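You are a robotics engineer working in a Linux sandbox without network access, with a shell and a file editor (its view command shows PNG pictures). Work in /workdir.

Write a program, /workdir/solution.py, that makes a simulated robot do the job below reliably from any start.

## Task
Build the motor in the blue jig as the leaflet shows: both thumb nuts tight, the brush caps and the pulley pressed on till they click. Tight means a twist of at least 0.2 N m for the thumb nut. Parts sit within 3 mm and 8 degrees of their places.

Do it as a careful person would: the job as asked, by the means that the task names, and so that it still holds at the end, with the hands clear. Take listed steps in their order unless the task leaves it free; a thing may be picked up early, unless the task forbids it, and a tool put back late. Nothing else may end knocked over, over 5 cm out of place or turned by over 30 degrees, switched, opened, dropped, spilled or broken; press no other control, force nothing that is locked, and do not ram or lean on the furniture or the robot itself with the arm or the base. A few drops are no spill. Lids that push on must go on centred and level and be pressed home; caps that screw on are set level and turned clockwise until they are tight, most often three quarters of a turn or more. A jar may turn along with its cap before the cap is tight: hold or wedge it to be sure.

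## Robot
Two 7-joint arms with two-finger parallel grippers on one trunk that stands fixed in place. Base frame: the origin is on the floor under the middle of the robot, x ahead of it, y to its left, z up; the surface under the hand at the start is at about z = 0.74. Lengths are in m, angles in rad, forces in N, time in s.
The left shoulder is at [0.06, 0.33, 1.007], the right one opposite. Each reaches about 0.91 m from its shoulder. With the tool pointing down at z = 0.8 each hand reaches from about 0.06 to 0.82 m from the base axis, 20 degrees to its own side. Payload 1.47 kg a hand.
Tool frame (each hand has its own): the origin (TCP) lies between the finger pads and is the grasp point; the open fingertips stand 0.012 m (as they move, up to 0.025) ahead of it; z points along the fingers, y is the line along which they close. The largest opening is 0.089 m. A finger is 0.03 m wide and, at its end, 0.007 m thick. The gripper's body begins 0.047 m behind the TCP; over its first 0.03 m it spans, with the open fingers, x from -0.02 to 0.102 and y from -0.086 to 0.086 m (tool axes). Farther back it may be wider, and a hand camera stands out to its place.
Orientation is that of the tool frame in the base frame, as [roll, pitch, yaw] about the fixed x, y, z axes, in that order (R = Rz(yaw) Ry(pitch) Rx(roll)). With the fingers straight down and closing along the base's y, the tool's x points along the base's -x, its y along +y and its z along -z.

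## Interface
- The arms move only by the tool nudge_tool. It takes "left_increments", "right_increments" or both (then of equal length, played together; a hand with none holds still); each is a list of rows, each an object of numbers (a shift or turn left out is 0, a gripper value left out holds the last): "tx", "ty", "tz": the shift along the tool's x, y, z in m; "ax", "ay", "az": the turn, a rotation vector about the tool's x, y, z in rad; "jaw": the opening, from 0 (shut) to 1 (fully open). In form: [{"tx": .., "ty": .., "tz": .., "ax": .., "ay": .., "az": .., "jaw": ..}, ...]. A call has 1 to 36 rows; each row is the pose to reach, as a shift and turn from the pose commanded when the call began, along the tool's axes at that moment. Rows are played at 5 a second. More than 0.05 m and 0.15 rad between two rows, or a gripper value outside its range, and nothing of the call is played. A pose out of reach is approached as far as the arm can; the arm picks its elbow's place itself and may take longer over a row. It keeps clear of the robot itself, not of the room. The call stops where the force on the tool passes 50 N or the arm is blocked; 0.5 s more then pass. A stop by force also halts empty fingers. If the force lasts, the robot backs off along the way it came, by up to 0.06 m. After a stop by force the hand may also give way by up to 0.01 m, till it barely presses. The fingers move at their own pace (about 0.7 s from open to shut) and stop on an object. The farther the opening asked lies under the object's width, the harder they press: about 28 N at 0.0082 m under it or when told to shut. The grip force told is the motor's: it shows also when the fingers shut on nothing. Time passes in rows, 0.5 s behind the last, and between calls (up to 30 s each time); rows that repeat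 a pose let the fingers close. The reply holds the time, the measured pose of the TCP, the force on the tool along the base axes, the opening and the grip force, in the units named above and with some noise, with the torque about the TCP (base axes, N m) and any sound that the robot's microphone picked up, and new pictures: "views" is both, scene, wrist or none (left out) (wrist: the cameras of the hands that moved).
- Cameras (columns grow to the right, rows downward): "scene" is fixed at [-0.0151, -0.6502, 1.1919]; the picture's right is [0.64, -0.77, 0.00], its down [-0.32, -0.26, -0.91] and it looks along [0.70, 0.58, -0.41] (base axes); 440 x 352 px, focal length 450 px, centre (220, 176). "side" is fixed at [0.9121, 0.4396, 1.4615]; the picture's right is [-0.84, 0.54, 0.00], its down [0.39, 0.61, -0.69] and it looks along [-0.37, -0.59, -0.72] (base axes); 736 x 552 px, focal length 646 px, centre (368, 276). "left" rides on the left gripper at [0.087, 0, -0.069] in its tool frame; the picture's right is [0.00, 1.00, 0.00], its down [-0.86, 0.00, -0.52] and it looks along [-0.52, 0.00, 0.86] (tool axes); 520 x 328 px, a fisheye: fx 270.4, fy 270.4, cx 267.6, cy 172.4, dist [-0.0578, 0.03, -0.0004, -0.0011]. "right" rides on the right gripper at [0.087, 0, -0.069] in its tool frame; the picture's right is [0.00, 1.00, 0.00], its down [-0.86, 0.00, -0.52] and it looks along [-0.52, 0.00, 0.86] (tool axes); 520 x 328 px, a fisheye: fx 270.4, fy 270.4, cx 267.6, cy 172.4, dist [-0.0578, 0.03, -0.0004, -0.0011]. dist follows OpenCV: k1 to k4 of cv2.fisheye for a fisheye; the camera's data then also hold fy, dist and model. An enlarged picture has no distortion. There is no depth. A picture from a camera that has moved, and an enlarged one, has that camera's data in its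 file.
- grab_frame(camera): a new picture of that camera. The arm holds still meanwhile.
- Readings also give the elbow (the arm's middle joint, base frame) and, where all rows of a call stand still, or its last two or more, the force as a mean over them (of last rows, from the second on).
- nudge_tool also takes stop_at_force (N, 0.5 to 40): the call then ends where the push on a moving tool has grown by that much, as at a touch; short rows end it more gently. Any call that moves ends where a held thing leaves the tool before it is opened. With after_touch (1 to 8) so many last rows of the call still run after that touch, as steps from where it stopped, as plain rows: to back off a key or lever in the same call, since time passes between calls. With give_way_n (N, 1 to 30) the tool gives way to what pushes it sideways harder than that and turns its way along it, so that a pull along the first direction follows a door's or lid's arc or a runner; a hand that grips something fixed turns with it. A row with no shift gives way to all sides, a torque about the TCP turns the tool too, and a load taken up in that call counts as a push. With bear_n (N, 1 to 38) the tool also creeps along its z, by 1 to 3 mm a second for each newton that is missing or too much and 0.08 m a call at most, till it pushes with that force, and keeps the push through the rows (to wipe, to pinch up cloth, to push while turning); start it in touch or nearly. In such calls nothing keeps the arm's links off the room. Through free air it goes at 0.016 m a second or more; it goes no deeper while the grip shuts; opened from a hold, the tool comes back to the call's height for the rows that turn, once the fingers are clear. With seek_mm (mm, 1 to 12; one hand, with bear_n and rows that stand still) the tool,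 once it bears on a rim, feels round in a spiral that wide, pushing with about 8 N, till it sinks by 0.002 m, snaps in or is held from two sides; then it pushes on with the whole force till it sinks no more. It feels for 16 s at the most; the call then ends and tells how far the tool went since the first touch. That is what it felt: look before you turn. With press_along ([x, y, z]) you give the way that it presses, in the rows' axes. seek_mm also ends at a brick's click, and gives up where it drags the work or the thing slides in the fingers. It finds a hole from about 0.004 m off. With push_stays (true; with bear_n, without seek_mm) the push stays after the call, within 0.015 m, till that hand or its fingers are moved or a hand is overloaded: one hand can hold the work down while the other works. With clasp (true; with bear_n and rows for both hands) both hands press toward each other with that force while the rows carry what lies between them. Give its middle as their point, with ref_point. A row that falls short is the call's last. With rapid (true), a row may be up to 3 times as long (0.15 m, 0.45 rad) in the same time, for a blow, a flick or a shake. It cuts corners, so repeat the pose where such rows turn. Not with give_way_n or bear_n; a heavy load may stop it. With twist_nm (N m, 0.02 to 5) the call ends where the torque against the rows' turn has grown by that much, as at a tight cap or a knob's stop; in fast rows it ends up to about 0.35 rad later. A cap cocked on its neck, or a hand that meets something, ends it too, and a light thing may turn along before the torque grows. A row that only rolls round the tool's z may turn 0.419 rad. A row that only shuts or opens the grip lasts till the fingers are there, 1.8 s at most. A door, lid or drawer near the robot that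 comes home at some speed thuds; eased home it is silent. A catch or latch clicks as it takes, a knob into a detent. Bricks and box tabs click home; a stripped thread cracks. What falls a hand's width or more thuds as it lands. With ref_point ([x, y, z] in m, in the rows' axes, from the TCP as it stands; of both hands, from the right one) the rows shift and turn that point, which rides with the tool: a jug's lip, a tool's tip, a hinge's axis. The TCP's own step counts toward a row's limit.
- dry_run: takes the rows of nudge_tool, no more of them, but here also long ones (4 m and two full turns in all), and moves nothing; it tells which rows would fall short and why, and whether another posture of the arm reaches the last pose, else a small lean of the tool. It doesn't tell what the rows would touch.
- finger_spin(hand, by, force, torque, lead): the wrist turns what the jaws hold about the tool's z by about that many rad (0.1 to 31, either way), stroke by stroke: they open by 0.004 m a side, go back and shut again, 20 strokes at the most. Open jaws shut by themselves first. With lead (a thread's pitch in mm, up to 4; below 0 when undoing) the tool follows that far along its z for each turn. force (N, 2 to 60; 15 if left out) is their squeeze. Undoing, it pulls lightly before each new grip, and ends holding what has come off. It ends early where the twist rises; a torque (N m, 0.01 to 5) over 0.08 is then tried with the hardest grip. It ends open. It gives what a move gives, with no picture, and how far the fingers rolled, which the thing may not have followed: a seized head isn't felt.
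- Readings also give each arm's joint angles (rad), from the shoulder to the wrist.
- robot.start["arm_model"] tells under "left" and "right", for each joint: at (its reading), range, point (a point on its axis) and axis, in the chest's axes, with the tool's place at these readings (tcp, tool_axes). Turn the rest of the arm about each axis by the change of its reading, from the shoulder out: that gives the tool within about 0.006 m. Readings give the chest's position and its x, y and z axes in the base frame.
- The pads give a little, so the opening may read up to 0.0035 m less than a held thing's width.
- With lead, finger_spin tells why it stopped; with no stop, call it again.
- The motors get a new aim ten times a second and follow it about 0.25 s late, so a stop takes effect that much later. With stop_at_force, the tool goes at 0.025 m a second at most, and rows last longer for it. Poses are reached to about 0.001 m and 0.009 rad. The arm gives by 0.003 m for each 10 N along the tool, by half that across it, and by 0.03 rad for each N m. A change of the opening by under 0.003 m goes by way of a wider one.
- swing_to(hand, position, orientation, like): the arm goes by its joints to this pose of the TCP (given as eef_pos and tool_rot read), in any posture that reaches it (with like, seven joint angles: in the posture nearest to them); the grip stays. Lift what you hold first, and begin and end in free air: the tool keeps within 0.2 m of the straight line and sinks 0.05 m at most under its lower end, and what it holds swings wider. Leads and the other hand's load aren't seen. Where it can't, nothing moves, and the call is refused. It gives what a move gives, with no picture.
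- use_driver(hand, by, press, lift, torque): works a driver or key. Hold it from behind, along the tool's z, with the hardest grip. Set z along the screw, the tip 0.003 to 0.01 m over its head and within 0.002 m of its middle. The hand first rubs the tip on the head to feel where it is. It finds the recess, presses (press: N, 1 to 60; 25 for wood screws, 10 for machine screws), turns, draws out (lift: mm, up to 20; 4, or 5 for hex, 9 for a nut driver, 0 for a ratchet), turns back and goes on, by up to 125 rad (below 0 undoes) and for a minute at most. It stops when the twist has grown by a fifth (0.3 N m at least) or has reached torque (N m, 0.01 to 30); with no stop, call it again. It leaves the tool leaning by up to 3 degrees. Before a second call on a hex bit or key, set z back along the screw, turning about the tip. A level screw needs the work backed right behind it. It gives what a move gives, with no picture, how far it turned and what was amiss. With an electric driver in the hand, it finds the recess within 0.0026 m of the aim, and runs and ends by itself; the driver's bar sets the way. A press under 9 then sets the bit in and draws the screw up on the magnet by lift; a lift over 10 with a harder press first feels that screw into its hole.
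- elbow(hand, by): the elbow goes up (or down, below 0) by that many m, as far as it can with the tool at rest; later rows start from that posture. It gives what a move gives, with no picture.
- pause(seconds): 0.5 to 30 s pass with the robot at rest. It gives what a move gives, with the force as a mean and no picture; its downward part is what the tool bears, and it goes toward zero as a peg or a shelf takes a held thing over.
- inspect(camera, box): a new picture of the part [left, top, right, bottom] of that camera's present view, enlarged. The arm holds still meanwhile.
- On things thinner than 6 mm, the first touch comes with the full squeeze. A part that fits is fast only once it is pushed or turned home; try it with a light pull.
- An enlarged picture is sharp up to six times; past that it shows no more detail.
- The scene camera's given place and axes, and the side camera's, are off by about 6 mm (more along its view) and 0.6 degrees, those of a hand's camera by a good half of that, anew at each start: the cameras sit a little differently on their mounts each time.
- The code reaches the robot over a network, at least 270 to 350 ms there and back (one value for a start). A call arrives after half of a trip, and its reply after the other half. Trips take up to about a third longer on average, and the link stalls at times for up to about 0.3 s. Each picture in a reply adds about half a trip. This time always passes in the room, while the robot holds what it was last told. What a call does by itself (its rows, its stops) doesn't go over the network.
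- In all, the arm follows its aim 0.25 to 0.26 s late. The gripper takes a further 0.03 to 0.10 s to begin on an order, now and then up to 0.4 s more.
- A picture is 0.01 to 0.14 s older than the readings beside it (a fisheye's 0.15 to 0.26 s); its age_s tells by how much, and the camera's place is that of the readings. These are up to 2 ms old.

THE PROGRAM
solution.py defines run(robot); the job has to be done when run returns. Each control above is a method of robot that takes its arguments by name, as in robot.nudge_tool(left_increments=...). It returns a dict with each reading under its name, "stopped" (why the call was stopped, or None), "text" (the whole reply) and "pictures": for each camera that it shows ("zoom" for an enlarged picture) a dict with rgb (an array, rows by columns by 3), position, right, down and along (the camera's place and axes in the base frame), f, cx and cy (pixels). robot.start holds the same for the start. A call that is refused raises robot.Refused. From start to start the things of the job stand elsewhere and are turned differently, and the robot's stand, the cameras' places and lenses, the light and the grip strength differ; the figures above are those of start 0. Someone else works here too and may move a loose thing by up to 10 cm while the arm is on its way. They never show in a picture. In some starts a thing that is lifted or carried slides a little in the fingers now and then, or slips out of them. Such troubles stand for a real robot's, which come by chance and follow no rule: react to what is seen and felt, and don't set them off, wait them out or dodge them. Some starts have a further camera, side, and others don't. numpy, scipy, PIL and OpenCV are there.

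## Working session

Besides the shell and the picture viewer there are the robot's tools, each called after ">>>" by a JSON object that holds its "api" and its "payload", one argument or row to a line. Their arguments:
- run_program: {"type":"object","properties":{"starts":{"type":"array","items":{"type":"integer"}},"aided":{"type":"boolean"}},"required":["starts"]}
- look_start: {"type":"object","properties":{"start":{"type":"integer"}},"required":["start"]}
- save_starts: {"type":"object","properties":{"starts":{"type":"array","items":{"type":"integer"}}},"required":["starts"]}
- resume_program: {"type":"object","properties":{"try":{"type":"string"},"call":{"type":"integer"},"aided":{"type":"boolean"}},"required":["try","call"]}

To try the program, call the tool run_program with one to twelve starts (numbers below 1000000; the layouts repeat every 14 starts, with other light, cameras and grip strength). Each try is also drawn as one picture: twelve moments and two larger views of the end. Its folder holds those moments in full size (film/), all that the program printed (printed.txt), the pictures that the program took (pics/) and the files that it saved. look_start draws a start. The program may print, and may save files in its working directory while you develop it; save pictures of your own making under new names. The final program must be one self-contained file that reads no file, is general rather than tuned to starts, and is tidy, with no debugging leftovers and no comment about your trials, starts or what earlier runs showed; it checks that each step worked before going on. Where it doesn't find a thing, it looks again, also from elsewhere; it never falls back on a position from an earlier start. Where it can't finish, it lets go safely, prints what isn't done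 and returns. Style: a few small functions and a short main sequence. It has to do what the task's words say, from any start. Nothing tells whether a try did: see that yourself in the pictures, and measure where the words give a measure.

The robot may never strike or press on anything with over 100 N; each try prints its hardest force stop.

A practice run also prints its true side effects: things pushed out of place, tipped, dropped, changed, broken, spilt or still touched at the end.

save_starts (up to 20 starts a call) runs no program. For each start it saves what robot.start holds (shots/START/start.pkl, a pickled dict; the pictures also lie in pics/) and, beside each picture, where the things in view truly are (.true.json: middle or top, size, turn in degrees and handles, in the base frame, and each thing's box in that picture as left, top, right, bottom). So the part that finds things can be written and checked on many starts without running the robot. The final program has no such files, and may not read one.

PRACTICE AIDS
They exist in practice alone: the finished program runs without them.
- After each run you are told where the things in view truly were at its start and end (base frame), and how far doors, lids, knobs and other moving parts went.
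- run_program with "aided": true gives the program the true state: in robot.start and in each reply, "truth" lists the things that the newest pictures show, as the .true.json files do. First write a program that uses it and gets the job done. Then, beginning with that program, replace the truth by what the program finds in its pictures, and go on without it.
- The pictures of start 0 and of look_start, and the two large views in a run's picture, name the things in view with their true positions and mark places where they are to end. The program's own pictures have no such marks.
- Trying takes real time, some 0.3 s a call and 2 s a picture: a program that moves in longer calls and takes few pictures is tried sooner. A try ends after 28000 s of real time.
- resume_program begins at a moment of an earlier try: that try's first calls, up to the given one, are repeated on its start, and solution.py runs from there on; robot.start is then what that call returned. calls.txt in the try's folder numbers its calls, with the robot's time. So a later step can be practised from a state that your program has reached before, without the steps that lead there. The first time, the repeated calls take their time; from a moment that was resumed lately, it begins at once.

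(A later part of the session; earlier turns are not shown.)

```bash
cd /workdir && cat src/g_work.py build.py dev.py lg.sh ld.py
```

```text
# ---------------------------------------------------------------- the bench

class Bench:
    """Both hands, and what is known of the table."""

    def __init__(self, hands):
        self.hands = hands
        rough, albums = find_jig(hands), {}
        for hand in hands:
            self.make_room(hand)
            albums[hand] = views_round(hand, rough)
        self.jig = Thing(JIG, calibrate(albums, rough))
        self.table = self.jig.place[2, 3]
        self.motor = raised(self.jig.place, JIG.height)
        self.built, self.loose = [], []
        log('jig', short(self.jig.place))  #dev

    def make_room(self, hand):
        for other in self.hands:
            if other is not hand:
                other.park()

    def survey(self):
        """Looks over the whole work place for the parts that are still loose."""
        x, y = self.jig.place[:2, 3]
        views = []
        for hand in self.hands[::-1]:
            self.make_room(hand)
            lanes = [lane for lane in y + hand.side * np.arange(-320, 321, 160) if (lane > 0) == (hand.side > 0)]
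            for index, lane in enumerate(lanes):
                for ahead in (-220, -100, 20, 130)[::1 - 2 * (index % 2)]:
                    place = x + ahead, lane, self.table + 210
                    outward = hand.outward(pose(*place))
                    turn = np.clip(np.copysign(PI, hand.wrist) - outward, -WRIST_RANGE, WRIST_RANGE)
                    hand.move(hand.drawn_in(tool_pose(place, outward + turn)), FULL_OPENING, rest=1)
                    views.append(hand.look())
        chart = Chart(views, self.table, (NEAR, y - 460), (FAR, y + 460))
        self.loose = []
        for kind in PARTS + [SOCKET]:
            found = [thing for merit, thing in chart.candidates(kind, self.built + self.loose)
                     if merit > 0.5 and abs(thing.middle[1] - y) < 385]
            self.loose += found[:kind.count - sum(thing.kind is kind for thing in self.built)]
        for thing in self.loose:
            levels = self.table + np.array([0, 6 * (thing.kind is SLEEVE), 10 * covers(self.jig, thing.middle)])
            thing.place[2, 3] = levels.max()
            log('found', thing.kind.name, short(thing.place))  #dev
        self.corner, self.ground = chart.grid[0, 0], ground_of(chart, self.things())

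    def things(self, without=None):
        return [thing for thing in [self.jig] + self.built + self.loose if thing is not without]

    def relief(self, without=None):
        return Relief(self.corner, self.ground, self.things(without))

    def neighbours(self, thing):
        return [other for other in self.things(thing) if norm(other.middle - thing.middle) < 140]

    def cloud(self, hand):
        """Points all over the hand and its load, in the tool frame."""
        points = gripper_points(round(hand.opening), round(hand.opening))
        return np.vstack([points, carry(hand.load.place, hand.load.kind.corners)]) if hand.load else points

    def aloft(self, hand, tool):
        """The pose, raised till the hand and its load pass over the motor."""
        return raised(tool, max(0.0, self.table + TRAVEL_HEIGHT - carry(tool, self.cloud(hand))[:, 2].min()))

    def travel(self, hand, tool, opening=None):
        """Brings the hand over a pose: up first, then across, round the leaflet where that is in the way."""
        self.make_room(hand)
        if self.aloft(hand, hand.tool)[2, 3] > hand.tool[2, 3] + 3:
            hand.move(hand.drawn_in(self.aloft(hand, hand.tool)))
        target, relief = hand.drawn_in(self.aloft(hand, tool)), self.relief()
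        if any(relief.room(carry(on_way, self.cloud(hand))) < 3 for on_way in hand.way_to(target, 20)):
            log('detour')  #dev
            for end in (hand.tool, target):
                hand.move(hand.drawn_in(pose(min(0.0, self.jig.place[0, 3] - end[0, 3]), z=15) @ end), opening)
        hand.move(target, opening, rest=2)

    def sight(self, hand, thing, span):
        """Corrects the thing's place from a close picture."""
        view = hand.look(thing.middle, thing.kind.size + span + 3)
        place, support = fit([view], thing.kind, thing.place, ON_TABLE, (span, 1.2, 0.5), self.neighbours(thing))
        log('  sight', thing.kind.name, support, untwist(inv(thing.place) @ place)[[0, 1, 5]] * [1, 1, 57.3])  #dev
        if support < 0.4:
            raise Trouble(f"the {thing.kind.name} is not where it was")
        thing.place = place

    def pick(self, plan, thing):
        hand, kind = plan.hand, thing.kind
        thing.place = plan.start
        self.travel(hand, thing.place @ plan.grip, plan.width + PICK_GAP)
        self.sight(hand, thing, 5.0)
        above = carry(thing.place, kind.corners)[:, 2].max() + 6 - carry(thing.place @ plan.grip, self.cloud(hand))[:, 2].min()
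        hand.move(raised(thing.place @ plan.grip, above), step=25, rest=2)
        self.sight(hand, thing, 2.0)
        tool = thing.place @ plan.grip
        if hand.play(hand.way_to(tool, 5) + [tool], stop_at_force=5)["stopped"]:
            raise Trouble(f"the fingers met something on their way to the {kind.name}")
        log('  at', untwist(inv(tool) @ hand.tool) * [1, 1, 1, 57.3, 57.3, 57.3])  #dev
        hand.set_opening(plan.width - 10)
        log('  closed', hand.opening, hand.force)  #dev
        if abs(hand.opening - plan.width + 1) > 4:
            raise Trouble(f"the fingers missed the {kind.name}")
        view = hand.look(thing.middle, kind.size + 4)
        place, support = fit([view], kind, thing.place, ON_TABLE, (2, 0.6), self.neighbours(thing))
        free, support2 = fit([view], kind, place, np.eye(6), (0.5,), self.neighbours(thing))
        hand.load = Thing(kind, inv(view.tool) @ place)
        hand.bias = inv(free) @ place
        log('  held', support, untwist(plan.grip @ hand.load.place) * [1, 1, 1, 57.3, 57.3, 57.3], 'free', support2, untwist(inv(place) @ free) * [1, 1, 1, 57.3, 57.3, 57.3])  #dev
        self.loose.remove(thing)
        hand.move(raised(hand.tool, 25), step=8)

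    def check_load(self, hand):
        kind, held = hand.load
        view = hand.look(carry(hand.tool @ held, kind.middle), kind.size + 4)
        place, support = fit([view], kind, view.tool @ held, ON_TABLE, (2, 0.6), self.built)
        free, support2 = fit([view], kind, place, np.eye(6), (0.5,), self.built)
        log('  load', support, untwist(inv(view.tool @ held) @ place) * [1, 1, 1, 57.3, 57.3, 57.3], 'free', support2, untwist(inv(view.tool @ held) @ free @ hand.bias) * [1, 1, 1, 57.3, 57.3, 57.3])  #dev
        hand.load.place = inv(view.tool) @ place

    def insert(self, plan, step):
        hand, goal, kind = plan.hand, plan.goal, step.kind
        self.travel(hand, goal @ inv(hand.load.place))
        hand.move(raised(goal, step.entry + 7) @ inv(hand.load.place), step=20, rest=2)
        self.check_load(hand)
        if step.guide:
            expected = pose(*goal[:2, 3], self.motor[2, 3]) if step.guide in (STUD_TIP, SHAFT_TIP) else next(
                thing.place for thing in self.things() if thing.kind is step.guide)
            view = hand.look(carry(goal, [0, 0, step.entry - 5]), 1 if step.guide.turns > 2 else 40)
            others = [Thing(kind, view.tool @ hand.load.place)] + [thing for thing in self.built if thing.kind is not step.guide]
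            place, support = fit([view], step.guide, expected, ON_TABLE, (3, 1), others)
            log('  guide', step.guide.name, support, view.tool[:3, :3].T @ (place - expected)[:3, 3], short(place))  #dev
            if support > 0.4:
                goal = place @ inv(expected) @ goal
        tool = goal @ inv(hand.load.place)
        hand.move(raised(tool, step.entry + 3), rest=1)
        log('  over', untwist(inv(tool) @ hand.tool) * [1, 1, 1, 57.3, 57.3, 57.3], hand.force)  #dev
        for attempt in range(2):
            top = hand.tool[2, 3] - tool[2, 3]
            heights = np.r_[np.arange(top - 1.5, max(top - 7, 3), -1.5), np.arange(top - 9, 3, -4.5), 3, 2, 1, 0, -1, -2]
            if step.drop:
                heights = heights[heights >= 0]
            heights = heights[heights < top]
            if len(heights):
                hand.play([raised(tool, height) for height in heights], stop_at_force=6)
            left = hand.tool[2, 3] - tool[2, 3]
            log('  down', untwist(inv(tool) @ hand.tool) * [1, 1, 1, 57.3, 57.3, 57.3], hand.tool[:3, :3].T @ hand.force)  #dev
            if left < 1.5 or kind in (NUT, CAP, PULLEY):
                break
            hand.play([hand.tool] * 3, bear_n=12, seek_mm=3)
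            log('  seek', untwist(inv(tool) @ hand.tool) * [1, 1, 1, 57.3, 57.3, 57.3], hand.force)  #dev
            tool[:2, 3] = hand.tool[:2, 3]
        if kind in (CAP, PULLEY):
            hand.play([hand.tool] * 12, bear_n=35)
            log('  press', untwist(inv(tool) @ hand.tool) * [1, 1, 1, 57.3, 57.3, 57.3], hand.force)  #dev
        if kind is NUT:
            for _ in range(5):
                reply = hand.read(hand.robot.finger_spin(hand=hand.name, by=31, force=20, torque=0.3, lead=1.0))
                log('  spin', untwist(inv(tool) @ hand.tool) * [1, 1, 1, 57.3, 57.3, 57.3], hand.force)  #dev
                if 'twist' in reply['text']:
                    break
        place = hand.tool @ hand.load.place
        hand.set_opening(plan.width + RELEASE_GAP)
        log('  open', untwist(inv(tool) @ hand.tool) * [1, 1, 1, 57.3, 57.3, 57.3], hand.force)  #dev
        hand.load = None
        hand.move(raised(hand.tool, kind.height - kind.band[0] + 12), step=15, rest=2)
        thing = Thing(kind, raised(goal, -step.drop))
        views = [hand.look(thing.middle, kind.size + 5)]
        if kind in (STUDDED_BELL, TOP_BELL):
            self.travel(hand, tool_pose(carry(goal, [0, 0, 0]), hand.outward(goal) + hand.wrist - np.copysign(2.0, hand.wrist)))
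            views.append(hand.look(thing.middle, kind.size + 5))
        high, support2 = fit(views, kind, thing.place, SHIFTS[2:], (6, 2), self.built)
        place, support = fit(views, kind, thing.place, ON_TABLE, (3, 1), self.built)
        log('  sits', support, short(inv(self.motor) @ place), 'z', support2, high[2, 3] - place[2, 3])  #dev
        thing.place = place
        if kind is STUDDED_BELL:
            self.motor = place
        self.built.append(thing)

    def fit_part(self, step):
        seats = [raised(self.motor @ seat, step.drop) for seat in step.seats]
        seats = [seat for seat in seats if not any(
            thing.kind is step.kind and norm((thing.place - seat)[:3, 3]) < 20 for thing in self.built)]
        options = [(plan_move(self.hands, self.relief(thing), self.table, thing, seats, holds=step.kind.holds[:1] if step.kind in (CAP, CARTRIDGE) else None), thing)
                   for thing in self.loose if thing.kind is step.kind]
        plan, thing = min((option for option in options if option[0]), key=lambda option: option[0].cost)
        log('STEP', step.kind.name, plan.hand.name, plan.cost, 'grip', short(plan.grip), 'from', short(plan.start), 'to', short(plan.goal))  #dev
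        self.pick(plan, thing)
        self.insert(plan, step)


@dataclass
class Step:
    kind: Kind
    seats: list
    entry: float
    guide: Kind = None
    drop: float = 0.0


STUD_TIP = Kind("stud", [lathe((3, 90), (3, 118.5), (1.8, 120))], [], GREY, ())
SHAFT_TIP = Kind("shaft", [rod(4, 100, 133, 1)], [], GREY, ())


def on_axis(height):
    return [pose(z=height)]


def on_studs(height):
    return [pose(STUD * side, 0, height) for side in BOTH]


def in_boxes(height):
    return [pose(0, BRUSH * side, height, PI / 2) for side in BOTH]


LEAFLET = [
    Step(STUDDED_BELL, on_axis(0), 20, JIG),
    Step(BUSH, on_axis(9), 9, STUDDED_BELL),
    Step(OIL_RING, on_axis(9), 9, STUDDED_BELL, drop=9),
    Step(FIELD_RING, on_axis(12), 15, STUDDED_BELL),
    Step(ARMATURE, on_axis(15), 37, FIELD_RING),
    Step(COLLAR, on_axis(87), 46, SHAFT_TIP),
    Step(SLEEVE, on_studs(10), 110, STUD_TIP),
    Step(TOP_BELL, on_axis(58), 44),
    Step(OIL_RING, on_axis(97), 10, TOP_BELL),
    Step(BUSH, on_axis(98), 35, SHAFT_TIP),
    Step(WASHER, on_studs(97), 23, STUD_TIP),
    Step(NUT, on_studs(105), 15, STUD_TIP),
    Step(CARTRIDGE, in_boxes(68), 12, TOP_BELL),
    Step(CAP, in_boxes(80), 17, TOP_BELL),
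    Step(PULLEY, on_axis(119), 14, SHAFT_TIP),
]


def run(robot):
    robot = Spy(robot)  #dev
    hands = [Hand(robot, name) for name in ("left", "right")]
    bench = Bench(hands)
    bench.survey()
    for step in LEAFLET:
        for _ in step.seats:
            keep(bench)  #dev
            bench.fit_part(step)
    for hand in hands:
        hand.park()
    log('real', _tm.time() - _T0)  #dev
import sys,glob
# build.py [extra files...] : concatenates src/*.py and extras into solution.py; lib.py = src + dev
src=''.join(open(f).read() for f in sorted(glob.glob('src/*.py')))
open('lib.py','w').write(src+open('dev.py').read())
if len(sys.argv)>1:
    if sys.argv[1]=='final': open('solution.py','w').write(''.join(l for l in src.splitlines(True) if not l.rstrip().endswith('#dev')).rstrip()+'\n')
    else: open('solution.py','w').write(src+open('dev.py').read()+''.join(open(f).read() for f in sys.argv[1:]))
# ---- development hooks
import pickle as _pk, time as _tm, builtins as _bi, os as _os
np.set_printoptions(precision=2,suppress=True,linewidth=170)
_LIVE=__name__=='<run_path>'
_f=open('out.txt','a') if _LIVE else None
_T0=_tm.time(); _S=dict(calls=0,t=0,views=0)
def log(*a): _bi.print('[%d c%d v%d]'%(_S['t'],_S['calls'],_S['views']-1),*[round(float(x),2) if isinstance(x,(float,np.floating)) else x for x in a],file=_f,flush=True)
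def short(T): return np.r_[T[:3,3],np.degrees(Rotation.from_matrix(T[:3,:3]).as_euler('xyz'))].round(2)
if _LIVE:
    _vi=View.__init__
    def _vinit(s,picture,camera,tool=None,opening=0.0):
        _vi(s,picture,camera,tool,opening)
        q=dict(picture); q['rgb']=cv2.imencode('.jpg',np.ascontiguousarray(picture['rgb'][...,::-1]),[1,98,cv2.IMWRITE_JPEG_SAMPLING_FACTOR,cv2.IMWRITE_JPEG_SAMPLING_FACTOR_444])[1]
        with open('views.pkl','ab') as g: _pk.dump((q,camera,tool,opening),g)
        s.n=_S['views']; _S['views']+=1
    View.__init__=_vinit
class Spy:
    def __init__(s,r): s._r=r; s.start=r.start; s.Refused=r.Refused
    def __getattr__(s,n):
        f=getattr(s._r,n)
        def g(**k):
            try: r=f(**k)
            except s.Refused as e: log('REFUSED',n,str(e)); raise
            _S['calls']+=1; _S['t']=r.get('time',_S['t'])
            ex=[l for l in r['text'].split('\n') if not l.startswith(('left_','right_','chest','time')) and 'joints allow' not in l and 'times; it has' not in l]
            if (ex and n not in('grab_frame','inspect')) or r.get('stopped'): log('   >',n,ex,'STOPPED:'+str(r['stopped']) if r.get('stopped') else '')
            if r.get('truth'): _S['truth']=r['truth']
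            return r
        return g
def keep(b):
    th=lambda L:[(t.kind.name,t.place) for t in L]
    _pk.dump(dict(mounts=[(h.mount,h.given_mount) for h in b.hands],jig=b.jig.place,motor=b.motor,built=th(b.built),loose=th(b.loose),corner=b.corner,ground=cv2.imencode('.png',np.uint16(np.rint(b.ground-b.table)))[1]),open('state%d.pkl'%_S['calls'],'wb'))
#!/bin/bash
# compact log
grep -v ' found \| cand ' $1/out.txt | sed -E 's/ +/ /g; s/\[ /[/g; s/ \]/]/g' | sed -E 's/the commanded pose is now the measured one/CMD=MEAS/g'
import pickle,glob,numpy as np,cv2,sys
from PIL import Image
def run_dir(n): return sorted(glob.glob('runs/%03d_*'%n))[0] if n>=0 else sorted(glob.glob('runs/*'))[n]
def load(n): return pickle.load(open(run_dir(n)+'/log.pkl','rb'))
def tile(ims,out='v/a.png',cols=4,scale=1,labels=None):
    ims=[cv2.resize(np.ascontiguousarray(i),None,fx=scale,fy=scale,interpolation=cv2.INTER_AREA if scale<1 else cv2.INTER_CUBIC) for i in ims]
    h=max(i.shape[0] for i in ims);w=max(i.shape[1] for i in ims); cols=min(cols,len(ims))
    M=np.zeros((h*((len(ims)+cols-1)//cols),w*cols,3),np.uint8)
    for k,i in enumerate(ims):
        if i.ndim==2: i=np.dstack([i]*3)
        if labels: cv2.putText(i,str(labels[k]),(3,14),0,0.5,(255,255,0),1,cv2.LINE_AA)
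        M[(k//cols)*h:(k//cols)*h+i.shape[0],(k%cols)*w:(k%cols)*w+i.shape[1]]=i
    Image.fromarray(M).save(out)
np.set_printoptions(precision=4,suppress=True,linewidth=160)
def ray(p,uv):
    q=(np.atleast_2d(uv)-[p['cx'],p['cy']])/p['f']
    if p.get('model')=='fisheye':
        td=np.hypot(*q.T); t=td.copy(); k=p['dist']
        for _ in range(10): t=td/(1+k[0]*t**2+k[1]*t**4+k[2]*t**6+k[3]*t**8)
        c=np.c_[q*(np.sin(t)/td)[:,None],np.cos(t)]
    else: c=np.c_[q,np.ones(len(q))]
    return c@np.array([p['right'],p['down'],p['along']])
def onz(p,uv,z):
    d=ray(p,np.array(uv,float)); return p['position']+d*((z-p['position'][2])/d[:,2])[:,None]
def views(d):
    import lib
    out=[]
    with open(d+'/views.pkl','rb') as f:
        while True:
            try: q,c,t,o=pickle.load(f)
            except EOFError: break
            out.append((q,c,t,o))
    class L:
        def __len__(s): return len(out)
        def __getitem__(s,i):
            if isinstance(i,slice): return [s[k] for k in range(len(out))[i]]
            q,c,t,o=out[i]; v=lib.View(dict(q,rgb=cv2.imdecode(q['rgb'],1)[...,::-1]),c,t,o); v.n=i; return v
    return L()
def u8(a): return np.ascontiguousarray(np.clip(a,0,255).astype(np.uint8))
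def draw(v,items,others=(),zoom=1,crop=None,gamma=1):
    import lib
    im=cv2.resize(u8(255*(v.rgb/255)**gamma),None,fx=zoom,fy=zoom,interpolation=cv2.INTER_CUBIC); allp=[]
    for k,(kind,T) in enumerate(items):
        X,n=lib.outline(v,kind,T,others); uv=(v.project(lib.carry(T,X))+.5)*zoom-.5; allp.append(uv)
        for u in uv: cv2.circle(im,tuple(np.rint(u*16).astype(int)),10,(255,0,255),-1,cv2.LINE_AA,4)
    if crop:
        c=np.vstack(allp); c=(c.min(0)+c.max(0))/2; im=cv2.getRectSubPix(im,(crop,crop),tuple(map(float,c)))
    return im
def sdir(s): return ('runs/008_start%d' if s in(0,1,7) else 'runs/009_start%d')%s
```

```bash
cd /workdir; ls runs; bash lg.sh runs/010_start13 | cut -c1-330
```

```text
002_start0
003_start0
004_start0
005_start0
006_start0
007_start0
008_start0
008_start1
008_start7
009_start10
009_start11
009_start12
009_start13
009_start2
009_start3
009_start4
009_start5
009_start6
009_start8
009_start9
010_start12
010_start13
010_start2
010_start6
010_start8
011_start9
[0 c0 v1] jig [(np.float64(0.5125436883060219), array([562., 8., 747.]))]
[58 c31 v15] jig [563.85 5.23 739.89 0. 0. 90.12]
[113 c72 v35] STEP studded end bell left 1.51 grip [-46. 0. 112.68 180. 0. 90.] from [596.18 143.21 739.89 0. 0. -7.8] to [563.85 5.23 749.89 0. 0. -89.88]
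[135 c74 v36] sight studded end bell 0.87 [0.45 0.13 0.41]
[137 c76 v37] sight studded end bell 0.9 [-0.03 0.27 -0.31]
[140 c77 v37] at [2. -0.75 -0.83 0.03 0. 0.08]
[142 c78 v37] closed 5.5 [-0.5 -0.1 -0.8]
[142 c79 v38] held 0.88 [0.15 -1.7 -0.93 0.09 -0.01 0.18] free 0.89 [0.13 -0.16 -0.06 -0.19 -0.07 -0.12]
[152 c84 v39] load 0.87 [-0.46 0.2 0. 0. 0. 0.29] free 0.9 [-0.64 0.17 -0.08 0.02 0.31 0.1]
[152 c85 v40] guide jig 0.97 [0.84 -0.19 -0.] [564.69 5.41 739.89 0. 0. 90.06]
[154 c86 v40] over [0.38 0.47 -22.4 0.02 0.09 0.05] [0. -0.1 -1.2]
[158 c87 v40] down [0.3 -1.53 0.1 0.02 -0.03 0.05] [0.31 0.7 0.5]
[159 c88 v40] open [0.2 -1.53 1.2 0.02 -0.03 0.05] [1. -0.6 0.1]
[167 c93 v42] sits 0.77 [1.18 -0.38 0. 0. 0. -179.97] z 0.42 -0.8
[167 c93 v42] STEP bronze bush left 1.0 grip [0. 0. 35.46 180. 0. 0.] from [439.52 47.56 739.89 0. 0. -30.] to [564.23 6.41 758.89 0. 0. -59.85]
[172 c95 v43] sight bronze bush 0.8 [1.26 0.09 0.]
[175 c97 v44] sight bronze bush 0.98 [0.21 0.15 0.]
[177 c98 v44] at [0.42 0.95 -0.75 0.32 -0.12 -0.32]
[178 c99 v44] closed 21.8 [-1. -0.3 0.6]
[178 c100 v45] held 0.98 [-0.27 0.04 -0.95 -0.28 -0.18 -0.26] free 0.99 [-0.38 -0.1 -0.26 -0.42 0.49 -0.]
[187 c105 v46] load 0.96 [-0.01 0.01 0. 0. -0. 0.] free 0.97 [0.05 -0.01 0.03 0. -0.14 0.]
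[187 c106 v47] guide studded end bell 0.93 [0.88 0.05 -0.] [564.63 5.63 749.89 0. 0. -89.96]
[190 c107 v47] over [0.09 0.86 -11.4 0.04 0.06 0.01] [-0.1 0.1 -0.4]
[192 c108 v47] down [0.81 1.54 0.99 0.04 0.06 0.01] [-0.02 0.22 -1.]
[194 c109 v47] open [0.86 1.46 0.99 -0.26 -0.22 0.01] [0.1 0.3 0.2]
[196 c111 v48] sits 0.98 [2.74 -0.26 9. 0. 0. 29.89] z 0.65 -0.27
[196 c111 v48] STEP oil ring left 2.29 grip [0. 0. 26.02 180. 0. 0.] from [452.74 -5.63 739.89 0. 0. -45.] to [564.23 6.41 767.89 0. 0. -44.85]
[200 c114 v49] sight oil ring 0.93 [0.45 0.38 0.]
[203 c116 v50] sight oil ring 0.91 [0.91 0.11 0.]
[205 c117 v50] at [0.29 1.07 1.11 0.03 -0.17 -0.08]
[207 c118 v50] closed 35.0 [1.1 -0.1 0.6]
[207 c119 v51] held 0.91 [-0.33 0.13 1.01 0. -0.17 -0.04] free 0.93 [0.37 -0.1 0.55 -0.42 0.36 -0.]
[216 c124 v52] load 0.92 [0.01 -0.02 0. -0. -0. -0.] free 0.94 [-0.01 0.04 -0.06 0.07 -0.07 -0.]
[216 c125 v53] guide studded end bell 0.91 [1.32 1.31 -0.] [564.24 4.55 749.89 0. 0. -89.56]
[218 c126 v53] over [-0.14 -0.47 -11.7 -0.02 0.06 -0.11] [0.4 0.5 0.]
[221 c127 v53] down [-0.03 -0.54 -1.1 -0.02 0. -0.11] [0. -0.14 -0.1]
[222 c128 v53] open [0.61 -0.88 -1. -0.02 0.17 -0.05] [0.5 0.7 -0.5]
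[224 c130 v54] sits 0.97 [3.36 -0.19 9. 0. 0. 45.29] z 0.52 -1.09
[224 c130 v54] STEP field ring left 0.93 grip [0. 0. 41.2 180. 0. 0.] from [483.73 284.85 739.89 0. 0. 0.] to [564.23 6.41 761.89 0. 0. -59.85]
[229 c133 v55] sight field ring 0.8 [1.03 -0.09 0.]
[232 c135 v56] sight field ring 0.77 [0.45 -0.11 0.]
[235 c136 v56] at [-1.1 1.05 1.28 -0.09 -0.11 -0.23]
[236 c137 v56] closed 57.4 [-0.4 0.7 2.1]
[236 c138 v57] held 0.76 [1.17 0.09 0.98 0.03 -0.06 -0.21] free 0.74 [0.35 -0.01 0.27 0.01 -0.08 0.]
[245 c143 v58] load 0.74 [-0.04 -0.02 -0. 0. -0. -0.] free 0.74 [0.01 -0. -0.02 -0. -0.07 -0.]
[245 c144 v59] guide studded end bell 0.91 [2.91 1.44 -0.02] [564.46 3.17 749.89 0. 0. -89.22]
[248 c145 v59] over [0.72 -1.25 -17.7 0.23 0.17 0.12] [0.1 -0.9 -3.7]
[251 c146 v59] down [-1.96 -1.24 -0.1 -0.35 -0.06 0.12] [-0.42 1.49 0.81]
[253 c147 v59] open [-1.87 -1.19 1.7 -0.35 0.06 0.12] [-0.6 -0.4 0.4]
[254 c149 v60] sits 0.78 [1.06 0.39 12. 0. 0. 30.63] z 0.48 1.97
[254 c149 v60] STEP armature left 4.57 grip [4.6 0. 84.71 180. -10. 0.] from [748.99 246.91 739.89 0. 0. 0.] to [564.23 6.41 764.89 0. 0. -59.85]
[260 c152 v61] sight armature 0.81 [1.62 -0.25 0.]
[262 c154 v62] sight armature 0.85 [-0.04 -0.18 0.]
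[266 c155 v62] at [0.85 -0.52 -0.66 0.04 0.08 0.28]
[268 c156 v62] closed 19.8 [0.6 -0.5 -0.5]
[268 c157 v63] held 0.67 [-0.45 0.2 -0.89 -0.12 0.07 0.34] free 0.8 [-0.45 -1.01 -0.43 -0.66 0.17 -0.]
[277 c162 v64] load 0.68 [-0.14 -0.07 0. 0. -0. 0.] free 0.84 [-0.12 0.01 -0.22 0.02 -0.11 0.]
[277 c163 v65] guide field ring 0.74 [0.06 -0.19 0.01] [564.82 5.39 761.89 0. 0. -59.22]
[279 c164 v65] over [7.46 0.25 -38.59 -0.06 0.02 0.18] [0.7 0.3 -2.4]
[283 c165 v65] down [-0.28 0. 2.79 0.3 -0.15 -0.22] [-0.21 0.87 1.68]
[285 c166 v65] open [-0.24 -0.45 2.7 0.3 -0.15 -0.22] [-0.3 0.3 0.]
[287 c168 v66] sits 0.77 [2. 0.8 15. 0. 0. 30.] z 0.54 -5.88
[287 c168 v66] STEP thrust collar right 8.28 grip [-1.16 0. 30.85 180. -30. 0.] from [763.03 -112.51 739.89 0. 0. 0.] to [564.23 6.41 836.89 0. 0. 90.15]
[298 c172 v67] sight thrust collar 0.99 [-0.11 0.6 0.]
[301 c174 v68] sight thrust collar 0.93 [0.42 0.43 0.]
[303 c175 v68] at [0.66 1.01 0.89 0.15 0.02 -0.1]
[304 c176 v68] closed 17.9 [0.7 0. -0.9]
[304 c177 v69] held 0.97 [-0.9 0.19 0.14 -0.11 -0.01 -0.07] free 0.98 [0.05 -0.02 0.08 -0.15 -0.19 0.]
[314 c182 v70] load 0.98 [0.02 0.02 0. 0. 0. 0.] free 0.98 [-0.11 0.04 -0.33 0.27 0.22 0.]
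[314 c183 v71] guide shaft 0.76 [1.56 -0.45 0.89] [563.77 8.2 749.89 0. 0. 0.]
[316 c184 v71] over [23.87 -0.63 -43.03 0.12 -0.08 -0.07] [-0.7 0.8 0.5]
[321 c185 v71] down [-0.61 2.17 2.76 0.12 -0.2 -0.07] [-0.54 -0.9 0.15]
[323 c186 v71] open [-0.6 2.27 2.54 -0.08 0.32 -0.12] [-0.2 -0.7 0.3]
[324 c188 v72] sits 0.89 [-1.82 -0.29 87. 0. 0. 180.] z 0.9 -0.24
[324 c188 v72] STEP stud sleeve left 3.62 grip [0. 0. 79.95 180. 0. 0.] from [698.15 197.63 745.89 0. 0. -15.] to [564.1 52.41 759.89 0. 0. -74.85]
[335 c192 v73] sight stud sleeve 0.93 [1.76 -0.4 -0.]
[337 c194 v74] sight stud sleeve 0.97 [0.48 0.41 -0.]
[340 c195 v74] at [1.13 -2.3 -0.76 -0.02 -0.23 -0.1]
[342 c196 v74] closed 12.9 [-1.3 -3.1 0.6]
[342 c197 v75] held 0.76 [-1.94 -0.51 -1.17 -0.01 -0.15 0.11] free 0.96 [-0.4 -0.27 -0.84 -0.71 0.31 -0.]
[351 c202 v76] load 0.72 [0.9 0.31 -0. -0. -0. -0.] free 0.94 [0.03 0.31 -0.23 0.19 -0.23 0.]
[351 c203 v77] guide stud 0.96 [-0.66 0.69 -0.] [563.27 52.87 749.89 0. 0. 0.]
[353 c204 v77] over [0.22 0.8 -112.6 0.01 0.26 0.21] [-0.4 0.8 0.6]
[355 c205 v77] > nudge_tool ["stopped in row 5 (left hand): the force on the tool changed by as much as was asked; the commanded pose now lies on the row's line, as far along as the tool got"] STOPPED:stopped in row 5 (left hand): the force on the tool changed by as much as was asked; the commanded pose now lies on the row's lin
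[355 c205 v77] down [-0.67 -0.89 -109.9 -0.11 -0.54 -0.25] [-0.33 0.43 -0.4]
[369 c206 v77] > nudge_tool ['the left tool went since the first touch: [-0.001, -0.0023, -0.0799]'] 
[369 c206 v77] seek [1.6 0.72 -29.9 0.59 0.03 -0.19] [-0.2 -0.1 -0.5]
[372 c207 v77] down [0.41 0.01 0.7 0.31 0.15 -0.07] [0.17 -0.28 -2.2]
[374 c208 v77] open [0.29 0.08 1.6 0.31 0.15 -0.07] [0.4 0.2 0.6]
[376 c210 v78] sits 0.95 [-43.97 -0.17 10. 0. 0. 15.] z 0.9 -3.37
[376 c210 v78] STEP stud sleeve left 4.31 grip [0. 0. 79.95 180. 0. 0.] from [698.38 139.7 745.89 0. 0. -15.] to [564.35 -39.59 759.89 0. 0. -59.85]
[381 c213 v79] sight stud sleeve 0.96 [1.73 -0.19 -0.]
[384 c215 v80] sight stud sleeve 0.96 [-0.03 0.04 -0.]
[386 c216 v80] at [-1.43 1.53 -1.16 -0.21 -0. 0.13]
[388 c217 v80] closed 12.8 [0.4 1.4 1.1]
[388 c218 v81] held 0.79 [1.94 0.41 -1.36 -0. -0.06 0.14] free 0.99 [-1.04 0.38 -0.52 0.62 0.35 0.]
[396 c223 v82] load 0.86 [-0.11 -0.02 0. -0. -0. -0.] free 0.94 [0.7 -0.23 -0.02 -0.21 -0.65 -0.01]
[396 c224 v83] guide stud 0.94 [-1.17 -0.62 -0.] [564.3 -38.26 749.89 0. 0. 0.]
[399 c225 v83] over [-0.85 0.6 -112.3 0.49 -0.12 -0.12] [-0.3 0. -0.3]
[406 c226 v83] down [1.2 1.25 -0.1 -0.21 -0.06 -0.06] [4.26 -0.77 -1.11]
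[409 c227 v83] open [1.3 1.08 -0. -0.21 -0.17 -0.06] [0.7 0.2 0.2]
[410 c229 v84] sits 0.95 [46.86 -0.71 10. 0. 0. 30.] z 0.43 2.62
[410 c229 v84] STEP top end bell right 1.34 grip [0. 0. 45.2 180. 0. 0.] from [539.98 -172.38 739.89 0. 0. 95.] to [564.23 6.41 807.89 0. 0. 90.15]
[419 c233 v85] sight top end bell 0.78 [1.04 -0.38 0.16]
[422 c235 v86] sight top end bell 0.74 [0.24 -0.45 -0.18]
[425 c236 v86] at [0.61 -0.75 -1.62 -0.21 0.29 -0.]
[426 c237 v86] closed 58.2 [-0.4 -0.4 0.6]
[426 c238 v87] held 0.69 [-0.58 0.33 -1.81 0.21 0.31 0.07] free 0.7 [0.47 0.06 0.32 0.05 -0.35 -0.02]
[434 c243 v88] load 0.68 [0.06 0.01 -0. -0. -0. -0.04] free 0.7 [-0.03 -0.01 -0.08 -0.01 0.06 -0.03]
[436 c244 v88] over [0.69 0.78 -47.79 0.12 0.09 -0.18] [0.3 0.1 -1.6]
[441 c245 v88] > nudge_tool ["stopped in row 18 (right hand): the force on the tool changed by as much as was asked; the commanded pose now lies on the row's line, as far along as the tool got"] STOPPED:stopped in row 18 (right hand): the force on the tool changed by as much as was asked; the commanded pose now lies on the row's
[441 c245 v88] down [0.33 -0.29 -0.1 -0.17 -0.03 0.22] [-0.1 -0.7 0.19]
[442 c246 v88] open [0.33 -0.29 -0.1 -0.17 -0.03 0.22] [-0.6 -1.1 0.2]
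[450 c251 v90] sits 0.59 [0.04 -0.38 58. 0. 0. 179.62] z 0.52 -0.32
[450 c251 v90] STEP oil ring left 5.53 grip [7. 0. 26.02 180. 0. 0.] from [760.91 294.96 739.89 0. 0. -165.] to [564.23 6.41 846.89 0. 0. 30.15]
[463 c256 v91] sight oil ring 0.91 [-0.97 0.57 -0.]
[466 c258 v92] sight oil ring 0.89 [0.32 -0.09 -0.]
[468 c259 v92] at [-1.49 0.16 1.11 -0.21 -0. 0.01]
[470 c260 v92] closed 34.7 [-0.2 -0.3 -0.6]
[470 c261 v93] held 0.94 [1.75 0.05 1.01 0.13 -0.01 0.05] free 0.96 [0.37 0.03 0.5 0.05 0.31 -0.]
[484 c267 v94] load 0.97 [-0.01 0.06 0. 0. -0. -0.] free 0.98 [-0.09 0.03 -0.11 0.06 -0.01 0.]
[484 c268 v95] guide top end bell 0.77 [0.82 0.45 -0.] [564.78 6.38 807.89 0. 0. 89.64]
[486 c269 v95] over [-1.06 -1.04 -13.1 0.16 -0.04 -0.34] [-0.3 0.9 -0.3]
[489 c270 v95] down [-0.75 -0.2 0.2 0.04 0.01 0.18] [-0.4 -0.11 -0.8]
[490 c271 v95] open [-0.87 0.2 1. 0.15 0.01 0.18] [0.8 -0.7 1.6]
[492 c273 v96] sits 0.92 [-0.05 0.14 97. 0. 0. 119.87] z 0.72 0.86
[492 c273 v96] STEP bronze bush right 1.53 grip [0. 0. 35.46 180. 0. 0.] from [400.01 -39.35 739.89 0. 0. 45.] to [564.23 6.41 847.89 0. 0. 105.15]
[502 c277 v97] sight bronze bush 0.8 [1.14 -0.05 0.]
[506 c279 v98] sight bronze bush 0.96 [0.02 -0.03 0.]
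[508 c280 v98] at [0.14 0.72 0.85 -0.43 -0.11 0.08]
[509 c281 v98] closed 22.3 [0.3 -0.7 -0.3]
[509 c282 v99] held 0.98 [0.12 0.31 0.85 0.24 0.34 0.14] free 0.98 [-0.2 0.01 -0.18 0.07 0.13 0.]
[518 c287 v100] load 0.98 [-0.09 0.02 -0. 0. 0. -0.] free 0.98 [-0.36 0.05 -0.17 0.17 0.42 -0.]
[518 c288 v101] guide shaft 0.68 [2.28 -0.63 0.] [563.03 8.45 749.89 0. 0. 0.]
[520 c289 v101] over [1.35 0.29 -37.69 -0.36 -0.11 -0.02] [-0.6 -1.1 -0.4]
[524 c290 v101] down [-0.76 -0.17 0.8 0.04 0.06 -0.02] [-1.29 0.28 -3.61]
[526 c291 v101] open [0.31 -1.13 2.6 0.04 0.06 -0.02] [-0.3 -0.8 1.8]
[527 c293 v102] sits 0.92 [-2.17 -1.36 98. 0. 0. -165.] z 0.89 -0.25
[527 c293 v102] STEP thick washer right 3.13 grip [0. 0. 26.7 180. 0. 0.] from [660.34 -109.07 739.89 0. 0. 60.] to [564.35 -39.59 846.89 0. 0. 30.15]
[532 c296 v103] sight thick washer 0.98 [0.97 0.22 -0.]
[535 c298 v104] sight thick washer 0.93 [0.8 -0.04 -0.]
[537 c299 v104] at [-0.02 0.28 -1.01 0.32 -0.12 -0.16]
[539 c300 v104] closed 18.1 [-0.2 -0.1 0.4]
[539 c301 v105] held 0.92 [-0.06 0.25 -0.21 -0.23 -0.12 -0.13] free 0.92 [-0.06 0.02 -0.05 0.24 0.02 -0.]
[546 c306 v106] load 0.96 [-0. -0.01 -0. -0. 0. 0.] free 0.96 [-0.21 -0.02 -0.21 -0.08 0.15 0.]
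[546 c307 v107] guide stud 0.95 [0.22 -0.26 -0.] [564.41 -39.25 749.89 0. 0. 0.]
[549 c308 v107] over [-0.26 -1.15 -26.9 0.14 -0.28 -0.08] [-0.7 -0.4 -0.4]
[552 c309 v107] down [-0.47 0.42 -0. 0.03 0.41 -0.2] [-0.12 0.02 -2.5]
[554 c310 v107] open [-0.61 0.46 1.3 0.03 0.41 -0.2] [0.6 0. 0.2]
[556 c312 v108] sits 0.98 [46.13 -0.13 97. 0. 0. 120.] z 0.85 0.56
[556 c312 v108] STEP thick washer right 8.36 grip [-1.16 0. 30.85 180. -30. 0.] from [592.39 -75.92 739.89 0. 0. 90.] to [564.1 52.41 846.89 0. 0. 30.15]
[561 c315 v109] sight thick washer 1.0 [0.74 -0.34 0.]
[564 c317 v110] sight thick washer 1.0 [0.53 0.44 0.]
[566 c318 v110] at [1.84 1.51 0.42 0.18 0.19 -0.16]
[567 c319 v110] closed 17.7 [0. 0.2 -0.1]
[567 c320 v111] held 0.98 [-1.98 0.2 -0.86 -0.15 0.17 -0.18] free 0.98 [0.08 0.05 0.37 0.37 0.28 0.]
[577 c325 v112] load 0.97 [-0. 0.02 -0. 0. 0. -0.] free 0.97 [0.01 0.01 -0.2 -0.04 -0.65 -0.]
[577 c326 v113] guide stud 0.0 [0. 0. 0.] [564.1 52.41 749.89 0. 0. 0.]
[579 c327 v113] over [14.09 -0.19 -23.15 -0.29 -0.15 -0.16] [0.2 0.1 -0.3]
[583 c328 v113] down [0.15 0.52 -0.14 0.75 0.02 -0.16] [2.24 -2.56 -1.78]
[584 c329 v113] open [-1.12 0.86 1.2 0.38 -0.38 -0.31] [0.1 0. 0.4]
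[586 c331 v114] sits 0.96 [-45.52 0.22 97. 0. 0. 120.] z 0.63 1.66
[586 c331 v114] STEP thumb nut right 1.27 grip [0. 0. 30.85 180. 0. 0.] from [465.67 -74.81 739.89 0. 0. 75.] to [564.35 -39.59 854.89 0. 0. 30.15]
[591 c334 v115] sight thumb nut 0.73 [0.78 -0.08 0.]
[595 c336 v116] sight thumb nut 0.8 [0.49 0.13 0.]
[597 c337 v116] at [0.36 -0.86 1.04 0.09 -0.4 0.]
[599 c338 v116] closed 25.2 [-0.3 -0.6 0.8]
[599 c339 v117] held 0.89 [-0.23 0.2 0.83 -0.08 -0.45 0.07] free 0.86 [0.55 0.12 0.6 0.19 0.48 -0.]
[607 c344 v118] load 0.79 [-0.14 -0.01 0. 0. -0. 0.] free 0.76 [-0.13 -0.08 -0.11 -0.23 -0.37 0.]
[607 c345 v119] guide stud 0.91 [-0.13 -0.74 0.] [563.87 -39.02 749.89 0. 0. 0.]
[609 c346 v119] over [1.52 -0.13 -17.21 0.01 0.05 0.] [-0.5 -0.8 -0.8]
[612 c347 v119] > nudge_tool ["stopped in row 9 (right hand): the force on the tool changed by as much as was asked; the commanded pose now lies on the row's line, as far along as the tool got"] STOPPED:stopped in row 9 (right hand): the force on the tool changed by as much as was asked; the commanded pose now lies on the row's 
[612 c347 v119] down [-0.23 -0.13 -5.9 -0.12 0.05 0.12] [-0.25 3.43 -0.2]
[673 c348 v119] > finger_spin ['fingers rolled: 19.024', 'strokes: 7'] 
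[673 c348 v119] spin [-1.33 0.61 -3.29 -0.15 0.72 -169.5] [-1. 0.2 0.4]
[733 c349 v119] > finger_spin ['fingers rolled: 15.708', 'strokes: 6'] 
[733 c349 v119] spin [-1.99 0.79 -0.99 -0.36 0.48 -176.72] [0. -1. -0.2]
[779 c350 v119] > finger_spin ['fingers rolled: 5.986', 'strokes: 5', 'stopped: it turns too hard, or the strokes slip, at about 0.26 N m'] STOPPED:it turns too hard, or the strokes slip, at about 0.26 N m
[779 c350 v119] spin [-1.8 0.67 -0.59 0.4 0.44 -1.72] [0.1 0. 0.6]
[808 c351 v119] > finger_spin ['fingers rolled: 3.822', 'strokes: 4', 'stopped: it turns too hard, or the strokes slip, at about 0.22 N m'] STOPPED:it turns too hard, or the strokes slip, at about 0.22 N m
[808 c351 v119] spin [-1.41 0.2 -0.39 0.31 -0.07 56.33] [0.2 -0.5 -1.]
[859 c352 v119] > finger_spin ['fingers rolled: 5.568', 'strokes: 7', 'stopped: it turns too hard, or the strokes slip, at about 0.27 N m'] STOPPED:it turns too hard, or the strokes slip, at about 0.27 N m
[859 c352 v119] spin [-1.89 0.62 0.01 0.49 -0.26 34.1] [-0.4 -0.2 -0.2]
[860 c353 v119] open [-1.84 0.53 0.01 0.49 -0.26 34.1] [-0.1 -0.8 0.1]
[862 c355 v120] sits 0.78 [46.11 -0.29 105. 0. 0. 120.] z 0.5 -0.56
[862 c355 v120] STEP thumb nut left 3.84 grip [-7. 0. 30.85 180. 0. 0.] from [682.46 7.14 739.89 0. 0. -30.] to [564.1 52.41 854.89 0. 0. -29.85]
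[872 c359 v121] sight thumb nut 0.73 [0.69 0.03 0.]
[875 c361 v122] sight thumb nut 0.82 [0.78 0.11 0.]
[878 c362 v122] at [0.6 1.31 -0.56 -0.21 0.11 -0.09]
[879 c363 v122] closed 25.3 [-0.2 0.5 0.4]
[879 c364 v123] held 0.88 [-1. 0.39 -0.78 0.18 0.14 -0.04] free 0.9 [0.22 -0.71 0.37 -2.11 0.73 -0.01]
[887 c369 v124] load 0.77 [-0.1 -0.24 -0. -0. -0. 0.] free 0.77 [-1.09 0. -1.03 0.32 0.45 0.]
[887 c370 v125] guide stud 0.99 [0.02 -0.01 -0.] [564.12 52.41 749.89 0. 0. 0.]
[889 c371 v125] over [-0.32 -0.15 -18.4 -0.02 0.09 0.1] [1.2 -0.7 -1.4]
[892 c372 v125] > nudge_tool ["stopped in row 9 (left hand): the force on the tool changed by as much as was asked; the commanded pose now lies on the row's line, as far along as the tool got"] STOPPED:stopped in row 9 (left hand): the force on the tool changed by as much as was asked; the commanded pose now lies on the row's li
[892 c372 v125] down [0.22 0.41 -5.8 0.5 -0.02 -0.3] [-0.29 0.5 -0.5]
[953 c373 v125] > finger_spin ['fingers rolled: 19.024', 'strokes: 7'] 
[953 c373 v125] spin [5.06 0.62 -3.29 -1.04 1.04 -169.33] [0. -0.4 -0.1]
[1013 c374 v125] > finger_spin ['fingers rolled: 15.708', 'strokes: 6'] 
[1013 c374 v125] spin [6.26 0.5 -1.38 -1.14 0.25 -169.1] [-0.2 0. -0.1]
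[1079 c375 v125] > finger_spin ['fingers rolled: 15.708', 'strokes: 6'] 
[1079 c375 v125] spin [7.47 0.39 -1.88 -1.55 -0.04 -170.13] [1. -0.2 -0.5]
[1138 c376 v125] > finger_spin ['fingers rolled: 6.528', 'strokes: 7', 'stopped: it turns too hard, or the strokes slip, at about 0.22 N m'] STOPPED:it turns too hard, or the strokes slip, at about 0.22 N m
[1138 c376 v125] spin [7.26 0.62 -2.28 -0.1 0.47 42.79] [-0.3 -0.2 0.4]
[1189 c377 v125] > finger_spin ['fingers rolled: 5.655', 'strokes: 7', 'stopped: it turns too hard, or the strokes slip, at about 0.23 N m'] STOPPED:it turns too hard, or the strokes slip, at about 0.23 N m
[1189 c377 v125] spin [8.05 1.21 -3.08 -0.77 0.67 18.73] [0.1 -0.2 0.1]
[1190 c378 v125] open [8.05 1.21 -3.08 -0.77 0.67 18.73] [0.3 -0.4 0.5]
[1192 c380 v126] sits 0.78 [-43.05 1.46 105. 0. 0. 60.] z 0.56 -4.27
[1192 c380 v126] STEP brush cartridge right 3.85 grip [7. 0. 37.92 180. 0. 0.] from [451.1 -270.24 739.89 0. 0. -11.51] to [604.73 6.52 817.89 0. 0. 0.15]
[1199 c384 v127] sight brush cartridge 0.8 [0.61 0.79 1.16]
[1202 c386 v128] sight brush cartridge 0.84 [0.25 -0.34 0.79]
[1204 c387 v128] at [0.11 -0.25 -0.19 0.09 0. 0.24]
[1206 c388 v128] closed 12.1 [0.1 -0.5 -0.8]
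[1206 c389 v129] held 0.94 [-0.39 -0.18 -0.3 -0.04 -0.08 0.25] free 0.87 [0.32 0.48 -0.13 1.46 -2.87 -0.19]
[1215 c394 v130] load 0.84 [0.09 -0.04 -0. -0. 0. -0.1] free 0.88 [-0.04 0.05 0.64 0.32 4.4 -0.04]
[1215 c395 v131] guide top end bell 0.9 [1.24 2.67 0.01] [565.09 3.7 807.89 0. 0. 88.91]
[1217 c396 v131] over [0.95 -0.81 -16.2 -0.08 -0.21 0.12] [-0.4 0.1 0.1]
[1219 c397 v131] > nudge_tool ["stopped in row 7 (right hand): the force on the tool changed by as much as was asked; the commanded pose now lies on the row's line, as far along as the tool got"] STOPPED:stopped in row 7 (right hand): the force on the tool changed by as much as was asked; the commanded pose now lies on the row's
[1219 c397 v131] down [-0.84 -0.38 -10.7 -0.08 -0.15 0.12] [2.02 1.17 -0.41]
[1225 c398 v131] > nudge_tool ['the right tool went since the first touch: [0.0016, 0.0013, -0.009]', 'stopped in row 3 (right hand): it sank and bears again, or is held from two sides; CMD=MEAS'] STOPPED:stopped in row 3 (right hand): it sank and bears again, or is held from two sides; CMD=MEAS
[1225 c398 v131] seek [0.84 -2.3 -1.8 0.22 -0.84 -0.45] [-1. -1.9 2.4]
[1227 c399 v131] down [0.69 -0.51 -1.6 0.05 -0.04 0.07] [-1.69 1.72 -6.4]
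[1244 c400 v131] > nudge_tool ['the right tool went since the first touch: [0.0013, 0.0008, -0.0006]'] 
[1244 c400 v131] seek [1.98 -1.23 -0.7 0.05 0.31 0.24] [-1.1 -4.3 8.7]
[1246 c401 v131] open [0.01 0.6 -1.3 -0.01 0.31 0.18] [0. 0.6 0.]
[1248 c403 v132] sits 0.82 [0.55 40.42 68. 0. 0. 90.18] z 0.43 1.02
[1248 c403 v132] STEP brush cartridge right 6.84 grip [7. 0. 37.92 180. 0. 0.] from [712.73 -113.35 739.89 0. 0. 86.6] to [523.73 6.3 817.89 0. 0. -179.85]
[1254 c406 v133] sight brush cartridge 0.92 [1.01 -0.09 -2.38]
[1257 c408 v134] sight brush cartridge 0.97 [0.56 -0.12 0.07]
[1259 c409 v134] at [1.64 0.89 0.71 -0.09 -0.11 0.12]
[1260 c410 v134] closed 12.0 [0.2 -0.1 0.8]
[1260 c411 v135] held 0.98 [-1.5 0.62 0.7 0.06 -0.1 0.29] free 0.98 [0.25 0. 0.23 -0.07 -0.02 -0.]
[1270 c416 v136] load 0.99 [0.08 0.01 0. 0. -0. -0.02] free 0.99 [0.12 0. -0.05 0.05 -0.34 0.03]
[1270 c417 v137] guide top end bell 0.91 [0.11 -0.82 -0.] [563.73 5.54 807.89 0. 0. 90.19]
[1273 c418 v137] over [0.91 -0.01 -14.6 0.08 -0.02 0.1] [0.3 -0.3 -0.3]
[1276 c419 v137] > nudge_tool ["stopped in row 10 (right hand): the force on the tool changed by as much as was asked; the commanded pose now lies on the row's line, as far along as the tool got"] STOPPED:stopped in row 10 (right hand): the force on the tool changed by as much as was asked; the commanded pose now lies on the row
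[1276 c419 v137] down [0.63 -0.02 -1.7 -0.14 0.21 -0.3] [-0.81 0.59 -0.5]
[1293 c420 v137] > nudge_tool ['the right tool went since the first touch: [-0.0044, -0.0021, -0.0014]'] 
[1293 c420 v137] seek [5.04 -1.9 -0.21 -0.32 -0.48 -0.31] [3.6 0.6 6.6]
[1295 c421 v137] down [0.29 0.9 -0.3 0.03 -0.19 0.79] [-1.57 -1.28 -11.29]
[1297 c422 v137] open [-1. 0.4 -0.7 -0.02 -0.71 0.91] [-0.3 0. -0.2]
[1299 c424 v138] sits 0.9 [3.1 -40.07 68. 0. 0. -90.03] z 0.57 0.59
[1299 c424 v138] STEP brush cap right 5.9 grip [7. 0. 27. 180. 0. 0.] from [631.94 -176.3 739.89 0. 0. -53.51] to [604.73 6.52 829.89 0. 0. 0.15]
[1310 c428 v139] sight brush cap 0.97 [0.34 1.25 -0.49]
[1313 c430 v140] sight brush cap 0.91 [0.29 -0.11 0.23]
[1315 c431 v140] at [0.43 -0.22 -0.81 0.09 0. 0.03]
[1316 c432 v140] closed 19.3 [0.7 0.2 0.3]
[1316 c433 v141] held 0.94 [-0.46 0.39 -0.72 -0.03 -0.02 0.17] free 0.96 [0. -0.15 0.22 -0.83 2.21 0.27]
[1326 c438 v142] load 0.83 [0.63 -0.21 -0. 0. 0. -0.18] free 0.92 [-0.29 -0.06 -0.26 0.8 0.44 -0.41]
[1326 c439 v143] guide top end bell 0.75 [0.64 2.14 0.] [564.49 4.22 807.89 0. 0. 89.8]
[1329 c440 v143] over [-0.31 -0.19 -20.7 0.29 0.13 0.07] [0.1 -0.4 0.4]
[1331 c441 v143] > nudge_tool ["stopped in row 8 (right hand): the force on the tool changed by as much as was asked; the commanded pose now lies on the row's line, as far along as the tool got"] STOPPED:stopped in row 8 (right hand): the force on the tool changed by as much as was asked; the commanded pose now lies on the row's
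[1331 c441 v143] down [0.29 -0.48 -7.3 -0.23 0.02 0.07] [2.4 0.51 -0.9]
[1335 c442 v143] > nudge_tool ['heard: snap'] 
[1335 c442 v143] press [5.21 -1.85 23.6 0.23 1.22 0.07] [3.2 -0.8 18.9]
[1337 c443 v143] open [4.01 -2.35 23.3 0.06 1.51 -0.04] [-0.3 -0.7 0.]
[1338 c445 v144] sits 0.83 [1.54 42.74 80. 0. 0. 90.12] z 0.68 -1.48
```

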